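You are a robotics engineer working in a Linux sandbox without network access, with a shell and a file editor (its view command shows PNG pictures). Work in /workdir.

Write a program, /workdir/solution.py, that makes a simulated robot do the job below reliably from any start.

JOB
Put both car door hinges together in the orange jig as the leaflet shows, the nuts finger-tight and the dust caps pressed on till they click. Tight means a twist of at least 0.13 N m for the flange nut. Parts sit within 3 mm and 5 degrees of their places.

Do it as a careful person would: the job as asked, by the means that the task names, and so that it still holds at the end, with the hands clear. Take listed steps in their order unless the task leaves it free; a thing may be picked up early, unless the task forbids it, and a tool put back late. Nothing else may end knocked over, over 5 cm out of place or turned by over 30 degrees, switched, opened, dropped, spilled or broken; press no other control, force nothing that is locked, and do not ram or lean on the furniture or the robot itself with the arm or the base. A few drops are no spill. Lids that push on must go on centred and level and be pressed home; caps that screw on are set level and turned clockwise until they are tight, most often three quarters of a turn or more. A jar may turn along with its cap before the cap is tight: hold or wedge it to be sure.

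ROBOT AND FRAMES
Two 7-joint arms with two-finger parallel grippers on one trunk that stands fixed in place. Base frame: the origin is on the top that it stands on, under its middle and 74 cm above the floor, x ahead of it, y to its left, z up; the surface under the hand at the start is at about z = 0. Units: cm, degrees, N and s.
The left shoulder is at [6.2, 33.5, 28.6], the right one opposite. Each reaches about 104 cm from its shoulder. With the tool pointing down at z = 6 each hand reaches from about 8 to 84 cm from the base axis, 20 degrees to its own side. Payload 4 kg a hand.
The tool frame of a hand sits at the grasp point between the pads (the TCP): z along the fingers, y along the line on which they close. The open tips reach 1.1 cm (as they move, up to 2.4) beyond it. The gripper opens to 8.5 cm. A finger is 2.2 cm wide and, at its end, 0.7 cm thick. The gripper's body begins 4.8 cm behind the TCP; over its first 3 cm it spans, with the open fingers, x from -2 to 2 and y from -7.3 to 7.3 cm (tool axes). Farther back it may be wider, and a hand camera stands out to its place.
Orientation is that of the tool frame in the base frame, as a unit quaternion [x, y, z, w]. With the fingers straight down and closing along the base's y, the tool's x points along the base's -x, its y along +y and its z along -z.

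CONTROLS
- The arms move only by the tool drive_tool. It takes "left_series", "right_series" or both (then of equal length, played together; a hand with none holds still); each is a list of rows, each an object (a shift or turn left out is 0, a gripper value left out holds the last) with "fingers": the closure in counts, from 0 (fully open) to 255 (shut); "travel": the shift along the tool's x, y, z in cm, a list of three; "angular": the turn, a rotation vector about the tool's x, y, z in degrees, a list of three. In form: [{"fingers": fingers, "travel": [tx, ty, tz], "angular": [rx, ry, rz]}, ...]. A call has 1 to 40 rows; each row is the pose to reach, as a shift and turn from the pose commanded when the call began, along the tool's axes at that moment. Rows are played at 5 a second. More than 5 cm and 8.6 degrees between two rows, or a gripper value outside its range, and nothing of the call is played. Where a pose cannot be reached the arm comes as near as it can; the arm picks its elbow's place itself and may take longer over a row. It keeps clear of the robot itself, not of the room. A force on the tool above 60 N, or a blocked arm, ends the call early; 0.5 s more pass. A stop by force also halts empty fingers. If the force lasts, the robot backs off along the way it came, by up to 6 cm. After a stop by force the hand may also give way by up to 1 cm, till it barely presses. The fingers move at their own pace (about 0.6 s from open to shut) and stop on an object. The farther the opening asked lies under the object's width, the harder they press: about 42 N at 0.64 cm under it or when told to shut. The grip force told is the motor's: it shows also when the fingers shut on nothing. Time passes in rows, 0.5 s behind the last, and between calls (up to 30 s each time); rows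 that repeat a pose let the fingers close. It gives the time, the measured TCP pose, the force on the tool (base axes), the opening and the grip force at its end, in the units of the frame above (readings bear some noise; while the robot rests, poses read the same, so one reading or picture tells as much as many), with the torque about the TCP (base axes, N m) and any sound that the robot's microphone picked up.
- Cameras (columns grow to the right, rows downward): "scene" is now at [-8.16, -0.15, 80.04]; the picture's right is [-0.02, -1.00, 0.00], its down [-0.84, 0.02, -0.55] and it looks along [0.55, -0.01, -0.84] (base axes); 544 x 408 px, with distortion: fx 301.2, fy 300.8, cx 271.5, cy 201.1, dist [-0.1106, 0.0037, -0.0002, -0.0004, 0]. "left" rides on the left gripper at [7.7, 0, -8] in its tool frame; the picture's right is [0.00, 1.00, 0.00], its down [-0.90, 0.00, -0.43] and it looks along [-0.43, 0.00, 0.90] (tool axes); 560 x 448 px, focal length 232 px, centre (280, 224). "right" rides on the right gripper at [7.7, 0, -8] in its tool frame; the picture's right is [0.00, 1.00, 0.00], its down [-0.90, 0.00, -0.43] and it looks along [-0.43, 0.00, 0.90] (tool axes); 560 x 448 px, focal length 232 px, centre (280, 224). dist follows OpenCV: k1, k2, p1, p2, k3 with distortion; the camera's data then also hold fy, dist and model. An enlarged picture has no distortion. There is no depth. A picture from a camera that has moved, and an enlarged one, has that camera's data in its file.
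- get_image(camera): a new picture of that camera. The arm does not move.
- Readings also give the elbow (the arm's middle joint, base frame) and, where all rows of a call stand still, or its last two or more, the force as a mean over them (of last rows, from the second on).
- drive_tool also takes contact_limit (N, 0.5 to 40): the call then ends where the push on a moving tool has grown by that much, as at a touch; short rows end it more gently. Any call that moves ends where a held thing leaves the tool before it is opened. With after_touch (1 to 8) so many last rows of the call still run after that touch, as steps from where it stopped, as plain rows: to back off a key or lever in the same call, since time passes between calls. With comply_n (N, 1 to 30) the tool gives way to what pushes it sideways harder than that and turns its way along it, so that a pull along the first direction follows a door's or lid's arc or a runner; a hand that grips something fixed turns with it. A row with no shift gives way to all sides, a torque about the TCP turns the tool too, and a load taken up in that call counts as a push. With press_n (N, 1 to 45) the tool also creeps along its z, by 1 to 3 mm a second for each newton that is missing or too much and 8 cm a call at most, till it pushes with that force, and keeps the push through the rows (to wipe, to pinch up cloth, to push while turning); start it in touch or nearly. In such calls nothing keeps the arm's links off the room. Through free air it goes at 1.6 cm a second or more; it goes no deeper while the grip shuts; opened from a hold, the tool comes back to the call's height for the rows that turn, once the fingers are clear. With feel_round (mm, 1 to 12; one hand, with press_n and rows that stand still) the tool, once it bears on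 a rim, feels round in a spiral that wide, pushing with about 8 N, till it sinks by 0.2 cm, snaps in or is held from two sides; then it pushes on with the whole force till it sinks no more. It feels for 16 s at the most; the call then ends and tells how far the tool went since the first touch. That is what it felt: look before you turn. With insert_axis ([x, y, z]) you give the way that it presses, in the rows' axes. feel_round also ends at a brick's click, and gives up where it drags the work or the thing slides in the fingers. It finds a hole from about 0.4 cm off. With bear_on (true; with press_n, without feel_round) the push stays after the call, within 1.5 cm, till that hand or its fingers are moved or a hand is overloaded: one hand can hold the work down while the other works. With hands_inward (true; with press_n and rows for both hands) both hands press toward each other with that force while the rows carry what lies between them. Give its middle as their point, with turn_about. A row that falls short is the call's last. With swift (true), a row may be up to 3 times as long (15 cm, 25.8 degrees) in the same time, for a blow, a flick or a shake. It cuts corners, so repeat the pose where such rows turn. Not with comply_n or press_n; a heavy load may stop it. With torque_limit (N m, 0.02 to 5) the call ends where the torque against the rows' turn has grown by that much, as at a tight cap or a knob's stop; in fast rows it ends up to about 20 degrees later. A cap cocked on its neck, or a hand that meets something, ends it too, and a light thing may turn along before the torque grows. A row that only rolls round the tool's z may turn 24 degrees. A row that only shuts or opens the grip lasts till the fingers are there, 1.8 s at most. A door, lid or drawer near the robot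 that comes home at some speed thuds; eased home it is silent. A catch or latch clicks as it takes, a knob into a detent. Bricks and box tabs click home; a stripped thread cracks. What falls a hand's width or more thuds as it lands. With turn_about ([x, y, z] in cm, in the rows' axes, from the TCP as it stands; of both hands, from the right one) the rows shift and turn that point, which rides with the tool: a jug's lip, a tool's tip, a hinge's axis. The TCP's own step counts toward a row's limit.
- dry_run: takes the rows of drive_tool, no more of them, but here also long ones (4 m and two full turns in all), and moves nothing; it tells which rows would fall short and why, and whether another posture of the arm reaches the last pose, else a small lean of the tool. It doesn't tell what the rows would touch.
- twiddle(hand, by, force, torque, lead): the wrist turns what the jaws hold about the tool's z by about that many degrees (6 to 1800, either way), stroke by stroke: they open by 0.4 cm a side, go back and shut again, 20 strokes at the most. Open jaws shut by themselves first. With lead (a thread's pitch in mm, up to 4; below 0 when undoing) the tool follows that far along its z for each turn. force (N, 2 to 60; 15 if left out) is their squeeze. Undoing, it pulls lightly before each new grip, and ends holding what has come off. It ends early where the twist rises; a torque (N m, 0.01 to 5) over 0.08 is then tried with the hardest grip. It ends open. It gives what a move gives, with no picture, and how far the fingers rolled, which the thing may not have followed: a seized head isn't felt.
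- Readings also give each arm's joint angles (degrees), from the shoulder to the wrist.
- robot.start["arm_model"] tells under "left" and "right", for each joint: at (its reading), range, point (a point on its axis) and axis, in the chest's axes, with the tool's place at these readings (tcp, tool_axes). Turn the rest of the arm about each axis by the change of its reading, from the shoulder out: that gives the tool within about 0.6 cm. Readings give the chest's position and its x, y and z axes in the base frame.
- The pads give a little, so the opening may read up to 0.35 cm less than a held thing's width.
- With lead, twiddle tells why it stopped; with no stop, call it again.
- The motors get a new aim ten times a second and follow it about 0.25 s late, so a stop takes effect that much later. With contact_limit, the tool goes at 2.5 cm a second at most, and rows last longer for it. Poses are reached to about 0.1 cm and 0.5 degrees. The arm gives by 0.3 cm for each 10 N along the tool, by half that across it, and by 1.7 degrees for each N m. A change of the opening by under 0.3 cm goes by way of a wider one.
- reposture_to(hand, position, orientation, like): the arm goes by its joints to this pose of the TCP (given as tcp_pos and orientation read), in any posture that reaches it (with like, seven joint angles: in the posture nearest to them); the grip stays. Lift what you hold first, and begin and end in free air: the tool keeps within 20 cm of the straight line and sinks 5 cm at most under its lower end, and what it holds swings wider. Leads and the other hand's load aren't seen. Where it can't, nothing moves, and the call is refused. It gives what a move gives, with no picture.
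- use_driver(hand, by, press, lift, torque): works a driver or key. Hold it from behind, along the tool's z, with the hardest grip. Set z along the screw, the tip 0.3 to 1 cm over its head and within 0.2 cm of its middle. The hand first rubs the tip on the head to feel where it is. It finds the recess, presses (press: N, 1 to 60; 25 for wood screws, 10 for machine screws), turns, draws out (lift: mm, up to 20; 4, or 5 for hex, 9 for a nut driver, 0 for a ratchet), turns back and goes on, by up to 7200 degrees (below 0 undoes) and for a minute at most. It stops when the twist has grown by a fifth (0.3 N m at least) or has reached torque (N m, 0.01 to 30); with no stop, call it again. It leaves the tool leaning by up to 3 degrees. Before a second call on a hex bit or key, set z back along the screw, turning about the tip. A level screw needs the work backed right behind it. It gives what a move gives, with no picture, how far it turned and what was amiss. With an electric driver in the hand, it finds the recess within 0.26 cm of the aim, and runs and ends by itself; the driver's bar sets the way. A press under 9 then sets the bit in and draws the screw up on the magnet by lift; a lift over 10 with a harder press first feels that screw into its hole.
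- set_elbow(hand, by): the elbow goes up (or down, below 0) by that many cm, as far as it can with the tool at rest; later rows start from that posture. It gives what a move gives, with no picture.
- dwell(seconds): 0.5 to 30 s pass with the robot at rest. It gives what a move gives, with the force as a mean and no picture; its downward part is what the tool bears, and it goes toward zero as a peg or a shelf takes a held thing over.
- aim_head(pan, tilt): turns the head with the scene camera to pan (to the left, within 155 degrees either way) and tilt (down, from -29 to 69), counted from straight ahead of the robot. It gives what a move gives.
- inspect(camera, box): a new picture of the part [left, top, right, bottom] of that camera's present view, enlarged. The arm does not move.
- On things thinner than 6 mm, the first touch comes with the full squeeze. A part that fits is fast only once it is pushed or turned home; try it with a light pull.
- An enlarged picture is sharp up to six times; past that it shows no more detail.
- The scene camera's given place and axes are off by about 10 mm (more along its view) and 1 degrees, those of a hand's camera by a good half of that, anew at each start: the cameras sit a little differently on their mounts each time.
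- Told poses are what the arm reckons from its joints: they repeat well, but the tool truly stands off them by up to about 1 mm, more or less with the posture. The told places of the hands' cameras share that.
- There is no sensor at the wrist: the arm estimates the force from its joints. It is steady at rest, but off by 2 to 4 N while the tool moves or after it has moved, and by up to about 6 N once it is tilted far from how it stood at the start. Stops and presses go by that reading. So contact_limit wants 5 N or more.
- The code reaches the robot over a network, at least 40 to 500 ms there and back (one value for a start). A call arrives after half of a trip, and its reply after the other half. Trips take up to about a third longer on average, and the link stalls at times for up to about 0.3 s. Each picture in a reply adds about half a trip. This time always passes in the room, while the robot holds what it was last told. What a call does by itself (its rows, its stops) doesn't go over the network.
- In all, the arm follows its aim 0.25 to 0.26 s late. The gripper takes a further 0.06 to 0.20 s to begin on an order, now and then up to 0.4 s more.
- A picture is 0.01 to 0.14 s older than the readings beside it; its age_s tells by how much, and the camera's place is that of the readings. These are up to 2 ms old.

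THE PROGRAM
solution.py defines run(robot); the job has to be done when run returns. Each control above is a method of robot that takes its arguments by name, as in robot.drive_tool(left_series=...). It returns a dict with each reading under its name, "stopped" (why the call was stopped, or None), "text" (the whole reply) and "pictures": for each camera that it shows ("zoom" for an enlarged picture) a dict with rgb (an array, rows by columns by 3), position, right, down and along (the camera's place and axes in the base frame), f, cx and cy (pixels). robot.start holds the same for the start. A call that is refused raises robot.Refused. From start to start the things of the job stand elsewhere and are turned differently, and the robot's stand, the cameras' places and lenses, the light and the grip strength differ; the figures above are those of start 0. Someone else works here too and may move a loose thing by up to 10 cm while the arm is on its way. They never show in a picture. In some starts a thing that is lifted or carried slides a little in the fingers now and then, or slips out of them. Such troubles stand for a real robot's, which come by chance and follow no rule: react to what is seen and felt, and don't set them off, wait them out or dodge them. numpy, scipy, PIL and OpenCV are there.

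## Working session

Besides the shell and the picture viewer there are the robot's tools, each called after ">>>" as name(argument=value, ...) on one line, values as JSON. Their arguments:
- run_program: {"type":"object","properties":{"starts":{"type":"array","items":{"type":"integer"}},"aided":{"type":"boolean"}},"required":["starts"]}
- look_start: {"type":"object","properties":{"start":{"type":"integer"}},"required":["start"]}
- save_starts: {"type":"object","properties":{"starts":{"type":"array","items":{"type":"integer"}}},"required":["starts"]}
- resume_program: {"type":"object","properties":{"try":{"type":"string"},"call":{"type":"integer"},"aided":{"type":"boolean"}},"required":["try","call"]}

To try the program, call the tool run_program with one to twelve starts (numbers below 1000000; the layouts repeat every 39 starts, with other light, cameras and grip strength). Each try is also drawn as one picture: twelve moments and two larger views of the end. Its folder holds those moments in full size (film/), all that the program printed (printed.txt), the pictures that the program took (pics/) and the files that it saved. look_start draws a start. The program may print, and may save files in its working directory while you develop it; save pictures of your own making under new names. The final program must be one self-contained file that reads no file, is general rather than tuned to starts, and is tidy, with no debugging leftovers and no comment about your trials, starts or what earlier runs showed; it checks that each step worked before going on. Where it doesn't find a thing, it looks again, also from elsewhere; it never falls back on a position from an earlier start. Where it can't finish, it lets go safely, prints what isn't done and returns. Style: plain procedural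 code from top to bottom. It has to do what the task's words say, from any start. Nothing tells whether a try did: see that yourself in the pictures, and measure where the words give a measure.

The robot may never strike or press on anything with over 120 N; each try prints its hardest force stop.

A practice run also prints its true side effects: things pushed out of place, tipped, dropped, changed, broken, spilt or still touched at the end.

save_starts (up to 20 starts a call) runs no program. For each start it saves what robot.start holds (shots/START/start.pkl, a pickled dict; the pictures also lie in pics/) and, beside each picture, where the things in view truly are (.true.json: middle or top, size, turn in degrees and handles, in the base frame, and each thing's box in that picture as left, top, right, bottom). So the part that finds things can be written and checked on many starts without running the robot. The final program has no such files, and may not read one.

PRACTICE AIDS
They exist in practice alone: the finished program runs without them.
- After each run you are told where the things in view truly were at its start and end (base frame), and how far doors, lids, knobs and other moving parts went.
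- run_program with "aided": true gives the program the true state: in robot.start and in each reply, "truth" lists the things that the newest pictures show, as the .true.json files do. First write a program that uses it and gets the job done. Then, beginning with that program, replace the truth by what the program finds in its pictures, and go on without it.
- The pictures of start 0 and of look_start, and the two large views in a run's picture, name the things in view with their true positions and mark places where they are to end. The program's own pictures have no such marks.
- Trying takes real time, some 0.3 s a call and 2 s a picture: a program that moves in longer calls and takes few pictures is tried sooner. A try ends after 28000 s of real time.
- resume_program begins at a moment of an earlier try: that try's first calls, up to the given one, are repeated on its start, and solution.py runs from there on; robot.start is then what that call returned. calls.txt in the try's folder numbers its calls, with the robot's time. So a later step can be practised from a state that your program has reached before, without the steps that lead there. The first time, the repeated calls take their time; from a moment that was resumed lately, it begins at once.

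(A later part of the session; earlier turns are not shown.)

```bash
cd /workdir && cat src/a_base.py src/b_forms.py src/c_vision.py
```

```text
from functools import lru_cache

import cv2
import numpy as np
from scipy import ndimage
from scipy.optimize import least_squares
from scipy.spatial import ConvexHull
from scipy.spatial.transform import Rotation


# ---------------------------------------------------------------- poses (4 x 4 matrices; cm and degrees)

def shift(x=0.0, y=0.0, z=0.0):
    pose = np.eye(4)
    pose[:3, 3] = x, y, z
    return pose


def turn(x=0.0, y=0.0, z=0.0):
    pose = np.eye(4)
    pose[:3, :3] = cv2.Rodrigues(np.radians([float(x), float(y), float(z)]))[0]
    return pose


def nudge(six):
    return shift(*six[:3]) @ turn(*six[3:])


def inv(pose):
    back = np.eye(4)
    back[:3, :3] = pose[:3, :3].T
    back[:3, 3] = -pose[:3, :3].T @ pose[:3, 3]
    return back


def carry(pose, points):
    return np.asarray(points, float) @ pose[:3, :3].T + pose[:3, 3]


def rotvec(pose):
    return Rotation.from_matrix(pose[:3, :3]).as_rotvec(degrees=True)


def heading(pose):
    return np.degrees(np.arctan2(pose[1, 0], pose[0, 0]))


def lean(pose):
    return np.degrees(np.arccos(np.clip(pose[2, 2], -1, 1)))


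def wrap(angle, period=360.0):
    return (angle + period / 2) % period - period / 2


def norm(vector):
    return np.linalg.norm(vector, axis=-1)


# ---------------------------------------------------------------- shapes: convex solids and lines on them

def solid(points):
    """A convex solid as its face planes and its edges (two ends and the two face normals)."""
    points = np.asarray(points, float)
    hull = ConvexHull(points)
    edges = []
    for i, others in enumerate(hull.neighbors):
        for j in others[others > i]:
            if hull.equations[i, :3] @ hull.equations[j, :3] < 0.9999:
                a, b = np.intersect1d(hull.simplices[i], hull.simplices[j])
                edges.append([points[a], points[b], hull.equations[i, :3], hull.equations[j, :3]])
    return np.unique(hull.equations.round(4), axis=0), np.array(edges)


def line_loop(points, normal):
    """A closed line on a surface that faces along normal: a marking or the rim of a hole."""
    points = np.asarray(points, float)
    return None, np.array([[a, b, normal, normal] for a, b in zip(points, np.roll(points, -1, axis=0))], float)


def circle(radius, x=0.0, y=0.0, sides=24):
    angles = np.arange(sides) * 2 * np.pi / sides
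    return [(x + radius * np.cos(a), y + radius * np.sin(a)) for a in angles]


def ring(radius, z, x=0.0, y=0.0, up=1):
    return line_loop([(u, v, z) for u, v in circle(radius, x, y)], (0, 0, up))


def prism(outline, z0, z1):
    return solid([(x, y, z) for x, y in outline for z in (z0, z1)])


def box(x0, x1, y0, y1, z0, z1):
    return prism([(x0, y0), (x1, y0), (x1, y1), (x0, y1)], z0, z1)


def lathe(*profile, x=0.0, y=0.0):
    return solid([(u, v, z) for radius, z in profile for u, v in circle(radius, x, y)])


def shape(pieces, step=0.15):
    """Joins pieces into a shape with points sampled along all of its edges."""
    rows = []
    for planes, edges in pieces:
        for a, b, n1, n2 in edges:
            count = max(1, int(round(norm(b - a) / step)))
            crisp = planes is None or n1 @ n2 < 0.8
            rows += [[*(a + (b - a) * (k + 0.5) / count), *((b - a) / norm(b - a)), *n1, *n2, crisp] for k in range(count)]
    rows = np.array(rows)
    corners = [np.unique(edges[:, :2].reshape(-1, 3), axis=0) for planes, edges in pieces if planes is not None]
    return dict(points=rows[:, :3], along=rows[:, 3:6], n1=rows[:, 6:9], n2=rows[:, 9:12], crisp=rows[:, 12] > 0, step=step,
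                solids=[planes for planes, _ in pieces if planes is not None], corners=corners, hull=np.concatenate(corners),
                balls=np.array([[*points.mean(0), norm(points - points.mean(0)).max()] for points in corners]))


def hidden(form, points, eye, swell=-0.02):
    """Tells which of the points the shape hides from the eye, all in the shape's frame."""
    blocked = np.zeros(len(points), bool)
    sights, centres = points - eye, form['balls'][:, :3] - eye
    along = np.clip(sights @ centres.T / norm(sights)[:, None], 0, norm(sights)[:, None])
    passed = norm(centres) ** 2 - 2 * along * (sights @ centres.T) / norm(sights)[:, None] + along ** 2
    for k in np.flatnonzero((passed < (form['balls'][:, 3] + 2 * abs(swell)) ** 2).any(0)):
        planes = form['solids'][k]
        depth = swell - planes[:, :3] @ points.T - planes[:, 3:]
        rate = -planes[:, :3] @ sights.T
        at = depth / np.where(np.abs(rate) < 1e-9, 1e-9, rate)
        enter = np.where(rate <= -1e-9, at, 0).max(0)
        leave = np.where(rate > -1e-9, at, 1).min(0)
        blocked |= np.maximum(enter, 0) < np.minimum(leave, 1)
    return blocked


# ---------------------------------------------------------------- the things of the job

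def body_leaf():
    """Origin: the foot of the pin. The plate stands on the +y side."""
    plate = solid([(s * x, y, z) for s in (-1, 1) for y in (2.18, 2.76)
                   for x, z in ((3.0, 0), (3.16, 0.16), (3.16, 3.48), (3.0, 3.64))])
    lug = prism([p for p in circle(1.44) if p[1] < 0.01] + [(-1.67, 2.18), (1.67, 2.18)], 0, 1.05)
    holes = [line_loop([(x + u, y, 2.445 + v) for u, v in circle(0.44)], (0, facing, 0))
             for x in (-2.09, 2.09) for y, facing in ((2.18, -1), (2.76, 1))]
    return shape([plate, lug, lathe((0.59, 1.05), (0.59, 3.2)), lathe((0.49, 3.2), (0.49, 4.31), (0.4, 4.43)), *holes])


def door_leaf(side):
    """Origin: the foot of the bore. The plate stands on the given side in x."""
    plate = solid([(side * x, y, z) for x in (3.77, 4.37) for y, z in
                   ((-4.39, 0), (-4.55, 0.16), (-4.55, 3.88), (-4.39, 4.04), (0.61, 0), (0.77, 0.16), (0.77, 3.88), (0.61, 4.04))])
    arm = prism(circle(1.446) + [(side * 3.77, -2.38), (side * 3.77, -0.255)], 0, 1.47)
    holes = [line_loop([(side * x, y + u, 2.5 + v) for u, v in circle(0.45)], (side * facing, 0, 0))
             for y in (-3.52, -0.23) for x, facing in ((3.77, -1), (4.37, 1))]
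    return shape([plate, arm, ring(0.896, 1.47), ring(0.896, 0, up=-1), ring(0.55, 1.49, side * 2.576, -0.794), *holes])


def jig_plate():
    """Origin: on the table between the two dots. x runs from LEFT to RIGHT, y toward the nests."""
    label = line_loop([(-4.577, -0.652, 1.06), (4.577, -0.652, 1.06), (4.577, 0.652, 1.06), (-4.577, 0.652, 1.06)], (0, 0, 1))
    pieces = [box(-12.05, 12.05, -1.93, 7.715, 0, 1.02), label]
    blocks = ((1.01, 8.92, 1.6, 6.925, 1.02, 2.216), (1.045, 1.58, 4.83, 6.89, 2.216, 3.52), (8.24, 8.89, 4.83, 6.89, 2.216, 3.52),
              (1.78, 2.886, 4.83, 5.34, 2.216, 3.52), (7.05, 8.16, 4.83, 5.34, 2.216, 3.52), (1.78, 8.16, 6.39, 6.89, 2.216, 3.52),
              (7.98, 10.13, -1.27, 1.49, 1.02, 2.21), (8.0, 8.506, -1.2, 0.5, 2.21, 4.6), (9.585, 10.08, -1.2, 0.5, 2.21, 4.6),
              (8.71, 9.39, -1.2, 1.49, 2.21, 3.58))
    for side in (-1, 1):
        pieces += [box(side * x0, side * x1, *rest) for x0, x1, *rest in blocks]
        pieces += [ring(0.7, 1.06, side * 6.157)] + [lathe((0.6, 1.02), (0.6, 1.11), (0.42, 1.5), x=side * 11.145, y=y) for y in (2.384, 6.564)]
    return shape(pieces, 0.25)


def peg_board():
    """Of the pegs only the tops count as edges, since bushes may hide the rest."""
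    plate = box(-4.95, 4.95, -5.07, 5.25, 0, 0.77)
    whole = shape([plate] + [lathe((r, z0), (r, z1), x=x, y=y) for x, y in PEGS for r, z0, z1 in ((0.85, 0.77, 1.55), (0.55, 1.55, 2.1))])
    return shape([plate] + [ring(0.55, 2.1, x, y) for x, y in PEGS], 0.3) | {key: whole[key] for key in ('solids', 'corners', 'hull', 'balls')}


def gripper(gap):
    """The open gripper in its tool frame, as boxes."""
    tip, inner = fingertip(gap), gap / 2
    pieces = [box(2.8, 9.0, -1.9, 1.9, -12, -7.2), box(-3.9, 3.9, -4.3, 4.3, -15, -7.5)]
    for s in (-1, 1):
        pieces += [box(-1.1, 1.1, s * inner, s * (inner + 0.7), tip - 3.8, tip),
                   box(-1.1, 1.1, s * (inner + 0.7), s * (inner + 1.35), tip - 3.8, tip - 0.7),
                   solid([(x, s * y, z) for x in (-1.9, 1.9) for y, z in
                          ((inner + 0.4, tip - 3.3), (inner + 1.5, tip - 3.0), (inner + 3.6, tip - 4.7), (7.3, -7), (7.3, -9), (0.5, -9))])]
    return pieces


def fingertip(gap):
    """How far the fingertips reach beyond the TCP at this opening."""
    return np.sqrt(32.66 - (gap / 2 - 0.58) ** 2) - 3.315


PEGS = ((-2.72, -2.67), (2.72, -2.67))
FORMS = dict(
    body=body_leaf(), blue=door_leaf(-1), yellow=door_leaf(1), jig=jig_plate(), board=peg_board(),
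    bush=shape([lathe((1.19, 0), (1.19, 0.35)), lathe((0.79, 0.35), (0.79, 1.03)), ring(0.68, 1.03), ring(0.68, 0, up=-1)], 0.1),
    nut=shape([lathe((1.02, 0), (1.02, 0.17)), prism(circle(0.98, sides=6), 0.17, 1.03), ring(0.526, 1.03), ring(0.526, 0, up=-1)], 0.1),
    cap=shape([lathe((1.245, 0), (1.245, 1.31), (0.93, 1.59), (0.3, 1.65)), ring(1.07, 0, up=-1)], 0.1),
    leaflet=shape([solid([(x, y, z) for x in (-21, 21) for y, z in ((-9.3, 0), (-9.1, 0), (5.3, 26.5), (5.5, 26.4))]),
                   box(-21, 21, -9.1, 9.7, 0, 0.2)], 0.8),
    post=shape([lathe((4.9, 0), (4.9, 9)), box(-9.5, 8.3, -2.5, 2.5, 9, 12.3),
                solid([(u, v, z) for x, z in ((-6, 12), (-10, 72)) for u, v in circle(3, x, sides=8)])], 2),
    wall=shape([box(-150, 150, 0, 40, 0, 150)], 99),
    base=shape([lathe((5.0, 0), (5.0, 22), (6.5, 24), (6.5, 34))], 2))


# ---------------------------------------------------------------- fitting shapes to the edges in pictures

def view_of(picture):
    """A picture without distortion, with its camera's pose and a map of how much redder than blue it is."""
    rgb = np.ascontiguousarray(picture['rgb'])
    if 'dist' in picture:
        lens, plain = (np.array([[picture['f'], 0, picture['cx']], [0, fy, picture['cy']], [0, 0, 1]]) for fy in (picture['fy'], picture['f']))
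        rgb = cv2.undistort(rgb, lens, np.asarray(picture['dist'], float), None, plain)
    pose = shift(*picture['position'])
    pose[:3, :3] = Rotation.from_matrix(np.array([picture['right'], picture['down'], picture['along']]).T).as_matrix()
    smooth = cv2.GaussianBlur(rgb.astype(np.float32), (0, 0), 0.8)
    return dict(rgb=rgb, smooth=smooth, warmth=np.log((smooth[..., 0] + 4) / (smooth[..., 2] + 4)), pose=pose,
                f=picture['f'], centre=np.array([picture['cx'], picture['cy']]) - 0.5, covers=[])


def pixels(view, local):
    """Picture coordinates of points given in the camera's frame."""
    return view['centre'] + view['f'] * local[..., :2] / np.maximum(local[..., 2:], 0.1)


def project(view, points):
    return pixels(view, carry(inv(view['pose']), points))


def rays(view, uv):
    flat = (np.asarray(uv, float) - view['centre']) / view['f']
    return np.concatenate([flat, np.ones_like(flat[..., :1])], -1) @ view['pose'][:3, :3].T


def on_level(view, uv, z):
    ray = rays(view, uv)
    return view['pose'][:3, 3] + ray * (z - view['pose'][2, 3]) / np.minimum(ray[..., 2:], -1e-3)


def sample(image, uv):
    uv = np.asarray(uv, np.float32).reshape(len(uv), -1, 2)
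    return cv2.remap(image, uv[..., 0], uv[..., 1], cv2.INTER_LINEAR, borderMode=cv2.BORDER_REPLICATE)


def within(view, uv, margin=3):
    rows, cols = view['rgb'].shape[:2]
    return ((uv >= margin) & (uv <= np.array([cols, rows]) - 1 - margin)).all(-1)


def outline(view, form, pose, others=()):
    """The edge points of a shape that the view shows, with their normals in the picture."""
    local = inv(view['pose']) @ pose
    eye = inv(local)[:3, 3]
    front1 = ((eye - form['points']) * form['n1']).sum(1) > 0
    front2 = ((eye - form['points']) * form['n2']).sum(1) > 0
    keep = np.flatnonzero((front1 != front2) | (front1 & form['crisp']))
    keep = keep[within(view, pixels(view, carry(local, form['points'][keep])))]
    keep = keep[~hidden(form, form['points'][keep], eye)]
    for other, place, swell in [*others, *view['covers']]:
        keep = keep[~hidden(other, carry(inv(place) @ pose, form['points'][keep]),
                            carry(inv(place), view['pose'][:3, 3]), swell)]
    points = form['points'][keep]
    along = pixels(view, carry(local, points + 0.01 * form['along'][keep])) - pixels(view, carry(local, points))
    along /= norm(along)[:, None] + 1e-9
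    return points, along[:, ::-1] * [1, -1]


def edge_strength(view, uv, normals, steps):
    """How sharply the colour changes along each normal at the given steps, relative to the brightness."""
    spots = uv[:, None] + normals[:, None] * steps[:, None]
    across = normals[:, None, ::-1] * [1, -1]
    change, level = 0, 0
    for side in (-1.5, 0, 1.5):
        ahead = sample(view['smooth'], spots + side * across + 0.75 * normals[:, None])
        behind = sample(view['smooth'], spots + side * across - 0.75 * normals[:, None])
        change, level = change + ahead - behind, level + ahead + behind
    return norm(change) / (norm(level) / 2 + 150)


def nearest_edges(view, uv, normals, reach):
    """For each point the distance along its normal to the likeliest edge, and that edge's weight."""
    steps = np.arange(-int(2 * reach) - 2, int(2 * reach) + 3, dtype=float)
    strength = edge_strength(view, uv, normals, steps)
    low, mid, high = strength[:, :-2], strength[:, 1:-1], strength[:, 2:]
    faint = np.clip(0.5 * np.median(mid.max(1)), 0.03, 0.08)
    merit = np.where((mid >= low) & (mid > high), mid ** 2 / (mid ** 2 + faint ** 2), 0)
    pick = np.arange(len(uv)), (merit * np.exp(-0.5 * (steps[1:-1] / reach) ** 2)).argmax(1)
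    fine = 0.5 * (low[pick] - high[pick]) / np.minimum(low[pick] - 2 * mid[pick] + high[pick], -1e-9)
    return steps[1:-1][pick[1]] + np.clip(fine, -0.5, 0.5), merit[pick]


def settle(scene, spread, reaches):
    """Finds the numbers for which the shapes of scene(numbers) lie on the edges in their views.

    scene gives a list of (view, shape, pose, things that may hide it); spread is how far each number
    may be off at the outset, and reaches are the search distances (cm) of the rounds."""
    spread = np.asarray(spread, float)
    numbers = np.zeros(len(spread))

    def across(items, marks):
        return np.concatenate([(project(view, carry(pose, points)) * normals).sum(1)
                               for (view, _, pose, _), (points, normals) in zip(items, marks)])

    for reach in reaches:
        items = scene(numbers)
        marks = [outline(*item) for item in items]
        found = []
        for (view, _, pose, _), (points, normals) in zip(items, marks):
            if len(points):
                local = carry(inv(view['pose']) @ pose, points)
                width = max(1.2, reach * view['f'] / local[:, 2].mean())
                found.append([*nearest_edges(view, pixels(view, local), normals, width), np.full(len(points), width)])
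        if not found:
            break
        miss, merit, width = np.concatenate(found, axis=1)
        now = across(items, marks)
        slopes = np.array([across(scene(numbers + step), marks) - now for step in np.diag(spread * 0.01)]).T * 100
        change = np.zeros(len(spread))
        for strictness in (1.0, 0.7, 0.5, 0.5):
            weight = merit / (1 + ((miss - slopes @ change) / (strictness * width)) ** 2) ** 2 / (4 * width)
            change = np.linalg.solve((slopes.T * weight) @ slopes + np.eye(len(spread)),
                                     (slopes.T * weight) @ miss - numbers / spread)
        numbers = numbers + change * spread
    return numbers


def refit(views, form, pose, spread, reaches, others=()):
    """The pose moved onto the edges in the views; spread is the doubt in its six numbers, along the base's axes."""
    def moved(six):
        return shift(*pose[:3, 3]) @ nudge(six) @ shift(*-pose[:3, 3]) @ pose
    return moved(settle(lambda six: [(view, form, moved(six), others) for view in views], np.add(spread, 1e-4), reaches))


def support(view, form, pose, others=()):
    """The share of the shape's visible edges that the view confirms, and how many edge points that rests on."""
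    points, normals = outline(view, form, pose, others)
    if len(points) < 10:
        return 0.0, 0
    miss, merit = nearest_edges(view, project(view, carry(pose, points)), normals, 1.5)
    return np.mean(merit * np.exp(-0.5 * (miss / max(1.0, 0.04 / grain(view, pose))) ** 2)), len(points)


def grain(view, pose):
    """The size of a pixel (cm) at a place."""
    return max(1.0, carry(inv(view['pose']), pose[:3, 3])[2]) / view['f']


def edge_maps(view, scale):
    """For eight directions, where the shrunken picture has an edge across that direction."""
    small = cv2.resize(view['smooth'], None, fx=scale, fy=scale, interpolation=cv2.INTER_AREA)
    level = 8 * (norm(cv2.blur(small, (3, 3))) + 25)[..., None]
    gx, gy = (cv2.Sobel(small, cv2.CV_32F, dx, 1 - dx) / level for dx in (1, 0))
    xx, xy, yy = (gx * gx).sum(2), (gx * gy).sum(2), (gy * gy).sum(2)
    maps = []
    for angle in np.arange(8) * np.pi / 8:
        c, s = np.cos(angle), np.sin(angle)
        power = c * c * xx + 2 * c * s * xy + s * s * yy
        maps.append(cv2.GaussianBlur((power / (power + 8 * (xx + yy - power) + 0.05 ** 2)).astype(np.float32), (0, 0), 0.7))
    return np.array(maps)


def hunt(view, form, poses, reach, fineness):
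    """Slides the shape in each pose over the picture, by up to reach cm; gives (score, pose), best first."""
    scale = min(1.0, 2 ** (np.round(2 * np.log2(grain(view, poses[0]) / fineness)) / 2))
    if ('maps', scale) not in view:
        view['maps', scale] = edge_maps(view, scale)
    far = int(reach * scale / grain(view, poses[0])) + 1
    windows = np.lib.stride_tricks.sliding_window_view(
        np.pad(view['maps', scale], ((0, 0), (far, far + 1), (far, far + 1))), (2 * far + 1, 2 * far + 1), (1, 2))
    results = []
    for pose in poses:
        points, normals = outline({**view, 'covers': []}, form, pose)
        if len(points) < 10:
            continue
        u, v = np.round((project(view, carry(pose, points)) + 0.5) * scale - 0.5).astype(int).T
        scores = windows[np.round(np.arctan2(normals[:, 1], normals[:, 0]) * 8 / np.pi).astype(int) % 8, v, u].mean(0)
        step = (np.array(np.unravel_index(scores.argmax(), scores.shape))[::-1] - far) / scale
        middle = carry(pose, points.mean(0))
        results.append((scores.max(), shift(*on_level(view, project(view, middle) + step, middle[2]) - middle) @ pose))
    return sorted(results, key=lambda result: -result[0])
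```

```bash
cd /workdir && cat src/d_find.py src/f_setup.py src/x_dev.py
```

```text
# ---------------------------------------------------------------- finding the table, the jig and the leaflet

def table_tone(view):
    """The warmth and brightness of the table, which fills most of the picture just ahead of the robot."""
    uv = project(view, np.stack(np.meshgrid(np.arange(10.0, 55), np.arange(-30.0, 30), 0), -1).reshape(-1, 3))
    uv = uv[within(view, uv)]
    return np.median(sample(view['warmth'], uv)), np.median(sample(view['smooth'], uv).mean(-1))


def find_jig(view, warmth):
    """The pose of the jig, or None: an orange patch of about its size, within reach, whose edges fit."""
    wide = int(4.5 / grain(view, shift(*on_level(view, view['centre'], 0)))) | 1
    orange = (cv2.GaussianBlur(view['warmth'], (0, 0), 0.7) > warmth + 0.2).astype(np.uint8)
    orange = cv2.morphologyEx(orange, cv2.MORPH_CLOSE, np.ones((wide, wide)))
    best = 0.33, None
    for contour in cv2.findContours(orange, cv2.RETR_EXTERNAL, cv2.CHAIN_APPROX_NONE)[0]:
        centre, sides, angle = cv2.minAreaRect(on_level(view, contour[:, 0], 1.0)[:, :2].astype(np.float32))
        if 18 < max(sides) < 34 and 6 < min(sides) < 18 and norm(centre) < 90:
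            angle += 90 * (sides[0] < sides[1])
            poses = [shift(*centre) @ turn(z=angle + half + more) @ shift(y=-2.9) for half in (0, 180) for more in range(-12, 13, 3)]
            pose = hunt(view, FORMS['jig'], poses, 5, 0.35)[0][1]
            poses = [shift(z=z) @ pose @ turn(z=more) for z in (-1.5, -0.5, 0.5, 1.5) for more in (-1.5, 0, 1.5)]
            pose = hunt(view, FORMS['jig'], poses, 2, 0.15)[0][1]
            pose = refit([view], FORMS['jig'], pose, (1, 1, 1, 1, 1, 2), (0.2, 0.15, 0.1, 0.07, 0.05))
            best = max(best, (support(view, FORMS['jig'], pose)[0], pose), key=lambda pair: pair[0])
    return best[1]


def find_leaflet(view, jig):
    """The score and the pose (or None) of the leaflet: a bright face behind the jig, darker all round."""
    face = shift(y=-9.3) @ turn(x=61.1)
    rim = np.array([(x, 0, 0, 1) for x in np.arange(-20, 21)] + [(21 * s, y, -s, 0) for s in (-1, 1) for y in np.arange(1, 22)], float)
    inner, outer = (carry(face, np.c_[rim[:, :2] + away * rim[:, 2:], np.zeros(len(rim))]) for away in (0.7, -0.9))
    light = np.log(ndimage.maximum_filter(view['smooth'].min(2), 2) + 10)
    places = carry(jig, np.stack(np.meshgrid(np.arange(-25, 25, 0.8), np.arange(18, 48, 0.8), 0), -1).reshape(-1, 3)) * [1, 1, 0]
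    best = 0.25, None
    for angle in heading(jig) + np.arange(-24, 25, 2):
        inside, outside = (project(view, places[:, None] + carry(turn(z=angle), points)) for points in (inner, outer))
        scores = (np.clip(sample(light, inside) - sample(light, outside), -0.3, 0.8) * within(view, outside)).mean(1)
        best = max(best, (scores.max(), shift(*places[scores.argmax()]) @ turn(z=angle)), key=lambda pair: pair[0])
    return best


def table_bounds(view, jig):
    """The corners (low and high x and y in the jig's frame) of as much of the table as the view shows."""
    plain = np.abs(cv2.GaussianBlur(view['warmth'], (0, 0), 1.5) - table_tone(view)[0] - 0.05) < 0.17
    patches = ndimage.label(ndimage.binary_opening(plain, np.ones((5, 5))))[0]
    rows, cols = np.nonzero(patches == np.bincount(patches.ravel())[1:].argmax() + 1)
    return np.percentile(carry(inv(jig), on_level(view, np.c_[cols, rows], 0))[:, :2], [0.1, 99.9], axis=0)


# ---------------------------------------------------------------- getting ready

def set_up(robot):
    """Parks the arms, finds the table, the jig and the leaflet from the head, and calibrates the hands' cameras.

    An arm that stands close to the wall behind the table has no room for its elbow and stays parked."""
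    cell = dict(robot=robot, told=robot.start, working=None, held=None, mount={}, trim={}, tone={}, failed=[], unexplained=[], lost={},
                things=[dict(kind='post', pose=np.eye(4))] + [dict(kind='base', pose=shift(*shoulder(hand)[:2])) for hand in HANDS])
    for hand in HANDS:
        cell['mount'][hand] = inv(tool(cell, hand)) @ view_of(robot.start['pictures'][hand])['pose']
        cell['trim'][hand] = np.eye(4)
    for hand in sorted(HANDS, key=lambda hand: -HANDS[hand] * tool(cell, hand)[1, 3]):
        park(cell, hand)
    views, jig = [], None
    for pan, tilt in ((0, 69), (0, 50), (30, 60), (-30, 60), (0, 60)):
        command(cell, 'aim_head', pan=pan, tilt=tilt)
        views.append(view_of(robot.get_image(camera='scene')['pictures']['scene']))
        fit = find_jig(views[-1], table_tone(views[-1])[0]) if jig is None else None
        if fit is not None:
            jig = shift(*on_level(views[-1], project(views[-1], fit[:3, 3]), 0)) @ turn(z=heading(fit))
        if jig is not None and len(views) > 1 and pan == 0:
            break
    else:
        raise RuntimeError('the jig was not found')
    bounds = np.array([table_bounds(view, jig) for view in views])
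    cell['table'] = np.array([bounds[:, 0].min(0), bounds[:, 1].max(0)])
    leaflet = max((find_leaflet(view, jig) for view in views), key=lambda pair: pair[0])[1]
    wall = jig @ shift(y=cell['table'][1, 1])
    cell['jig'] = dict(kind='jig', pose=jig)
    behind = [dict(kind=kind, pose=pose) for kind, pose in (('wall', wall), ('leaflet', leaflet)) if pose is not None]
    cell['things'] += [cell['jig'], *behind]
    cell['hands'] = [hand for hand in HANDS if carry(inv(wall), shoulder(hand))[1] < -18]
    views = []
    for hand in cell['hands']:
        views += calibrate(cell, hand)
        for thing in behind:
            thing['pose'] = cell['jig']['pose'] @ inv(jig) @ thing['pose']
        jig = cell['jig']['pose']
    return cell, views


def calibrate(cell, hand):
    """Looks at the jig from three sides, to learn both where it is and how the camera sits on this hand."""
    views, fits = [], []
    for distance, roll, aside in ((40, 0, 13), (27, 60, -8), (27, -60, -8), (30, 0, 0), (36, 90, 8), (36, -90, 8)):
        middle = carry(cell['jig']['pose'], (0, 2.9, 1))
        like = shift(*middle + [0, 0, distance]) @ turn(z=polar(hand, shift(*middle) @ DOWN)[0] + roll) @ DOWN
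        if not aim_at(cell, middle + aside * HANDS[hand] * like[:3, 1], distance, [hand], like, [view['pose'][:3, 3] for view in views]):
            continue
        view = snap(cell, hand, middle, distance + 10)
        if hand not in cell['tone']:
            cell['tone'][hand] = table_tone(view)
        fit = find_jig(view, cell['tone'][hand][0])
        if fit is not None:
            views, fits = views + [view], fits + [fit]
        if len(views) == 3:
            break
    else:
        raise RuntimeError(f'the {hand} camera did not get three views of the jig')
    rough = cell['jig']['pose']

    def placed(numbers):
        return nudge(numbers[:6]), rough @ shift(*numbers[6:8]) @ turn(z=numbers[8])

    def misses(numbers):
        trim, jig = placed(numbers)
        marks = FORMS['jig']['points'][::40]
        return np.concatenate([project(view | dict(pose=view['told'] @ trim), carry(jig, marks)) - project(view, carry(fit, marks))
                               for view, fit in zip(views, fits)]).ravel()

    def scene(numbers):
        trim, jig = placed(first + numbers)
        return [(view | dict(pose=view['told'] @ trim), FORMS['jig'], jig, ()) for view in views]

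    first = least_squares(lambda numbers: np.r_[misses(numbers), numbers[:6]], np.zeros(9), loss='soft_l1').x
    cell['trim'][hand], cell['jig']['pose'] = placed(first + settle(scene, np.full(9, 0.3), (0.1, 0.06, 0.04, 0.03)))
    return [view | dict(pose=view['told'] @ cell['trim'][hand]) for view in views]


# ======== development wrapper
import pickle, time, os, builtins, traceback
cv2.setNumThreads(1)
_LOG = None; _T0 = time.time(); _V = []; _S = {}
def log(*a):
    global _LOG
    _LOG = _LOG or open('log.txt', 'w')
    builtins.print(f"{time.time()-_T0:4.0f} {_S.get('clock',0):5.1f}", *a, file=_LOG, flush=True)
def print(*a):
    log('>>', *a)
    if not str(a[0]).startswith('      '): builtins.print(f"{_S.get('clock',0):.0f}", *a)
def _r(x, n=2): return np.round(np.asarray(x, float), n).tolist()
def _pose(P): return f"{_r(P[:3,3])} h{heading(P):.0f} l{lean(P):.0f}"
def _state(cell): return {k: v for k, v in cell.items() if k != 'robot'} | dict(told={k: x for k, x in cell['told'].items() if k not in ('pictures',)})
def _wrap(name, after=None, before=None):
    f = globals()[name]
    def g(*a, **k):
        if before: before(*a, **k)
        r = f(*a, **k)
        if after: after(r, *a, **k)
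        return r
    globals()[name] = g
def _snapped(view, cell, hand, point, span):
    n = len(_V); _V.append(1)
    strip = lambda t: {k: x for k, x in t.items() if k in ('kind', 'pose', 'side')}
    held = cell['held'] and (cell['held'] | dict(part=strip(cell['held']['part'])))
    pickle.dump(dict(view={k: view[k] for k in ('rgb', 'pose', 'told', 'f', 'centre', 'hand')}, told={k: x for k, x in cell['told'].items() if k not in ('pictures', 'truth', 'text')},
                     things=[strip(t) for t in cell['things']], held=held, tone=cell['tone'], table=cell['table'], truth=_S.get('truth'), hands=cell.get('hands'),
                     caller=traceback.extract_stack()[-3].name), open(f'v{n:03d}.pkl', 'wb'))
    log(f'VIEW {n} call {_S["n"]}', traceback.extract_stack()[-3].name, hand, span)
_wrap('snap', _snapped)
_wrap('scan', lambda r, cell, view: log('  scan:', ' '.join(f"{t['kind']}{t.get('share',0):.2f}" for t in loose(cell)), 'odd', _r(cell['unexplained'], 0)))
def _job(r, cell, part, *a):
    if r: log('  plan', part['kind'], _pose(part['pose']), r['hand'], f"cost {r['cost']:.1f} w{r['width']} g{r['gap']} tilt {180-lean(r['grasp']):.0f}/{180-lean(r['place']):.0f}", 'direct' in r)
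_wrap('plan_fit', _job); _wrap('plan_hop', _job)
def _held0(cell, view): _S['hold'] = cell['held']['hold']
def _held1(r, cell, view):
    a, b = _S['hold'], cell['held']['hold']; log('  held', round(r, 2), _r(b[:3, 3] - a[:3, 3]), _r(rotvec(b @ inv(a)), 1))
_wrap('sight_held', _held1, _held0)
def _pin(r, cell, view, side, *a):
    if fitted(cell, side): q = inv(cell['jig']['pose'] @ shift(side * PIN[0], PIN[1])) @ fitted(cell, side)[0]['pose']; log('  pin', _r(q[:2, 3]), round(heading(q), 1))
_wrap('sight_pin', _pin)
_wrap('lower', lambda r, *a: log('  lower ->', round(r, 2)))
def _inst(cell, kind, side, place):
    log('INSTALL', kind, side, 'call', _S['n']); pickle.dump(_state(cell), open(f"cell{_S['n']:04d}.pkl", 'wb'))
_wrap('install', None, _inst)
_run = run
def run(robot):
    _S['n'] = 0
    class R:
        start = robot.start; Refused = robot.Refused
        def __getattr__(s, n):
            def f(**k):
                _S['n'] += 1
                r = getattr(robot, n)(**k)
                if 'truth' in r and n in ('inspect', 'get_image'): _S['truth'] = r['truth']
                if n == 'dry_run':
                    if 'fall short' in r['text']: log('   dry', r['text'][:300])
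                elif 'left_tcp_pos' in r and n != 'aim_head':
                    _S['clock'] = r['clock']
                    h = k.get('hand') or ('left' if 'left_series' in k else 'right')
                    opt = {a: b for a, b in k.items() if not a.endswith('series') and a not in ('hand', 'position', 'orientation', 'like')}
                    extra = [l for l in r['text'].split('\n') if not l.startswith(('left_', 'right_', 'chest', 'head pan', 'clock', 'truth', 'stopped')) and l.strip()]
                    log(f"{n[:5]} {h[0]} {len(k.get(h+'_series',[]))}", opt or '', r[h + '_tcp_pos'], 'F', _r(r[h + '_force'], 0), 'g', r[h + '_finger_gap'], 'J', [round(x) for x in r[h + '_joint angles']],
                        'STOP ' + r['stopped'] if r['stopped'] else '', ' | '.join(extra)[:400])
                return r
            return f
    try: _run(R())
    except Exception:
        print(traceback.format_exc()[-1500:])
    builtins.print('end', _S.get('clock'), f'real {time.time()-_T0:.0f}')
```

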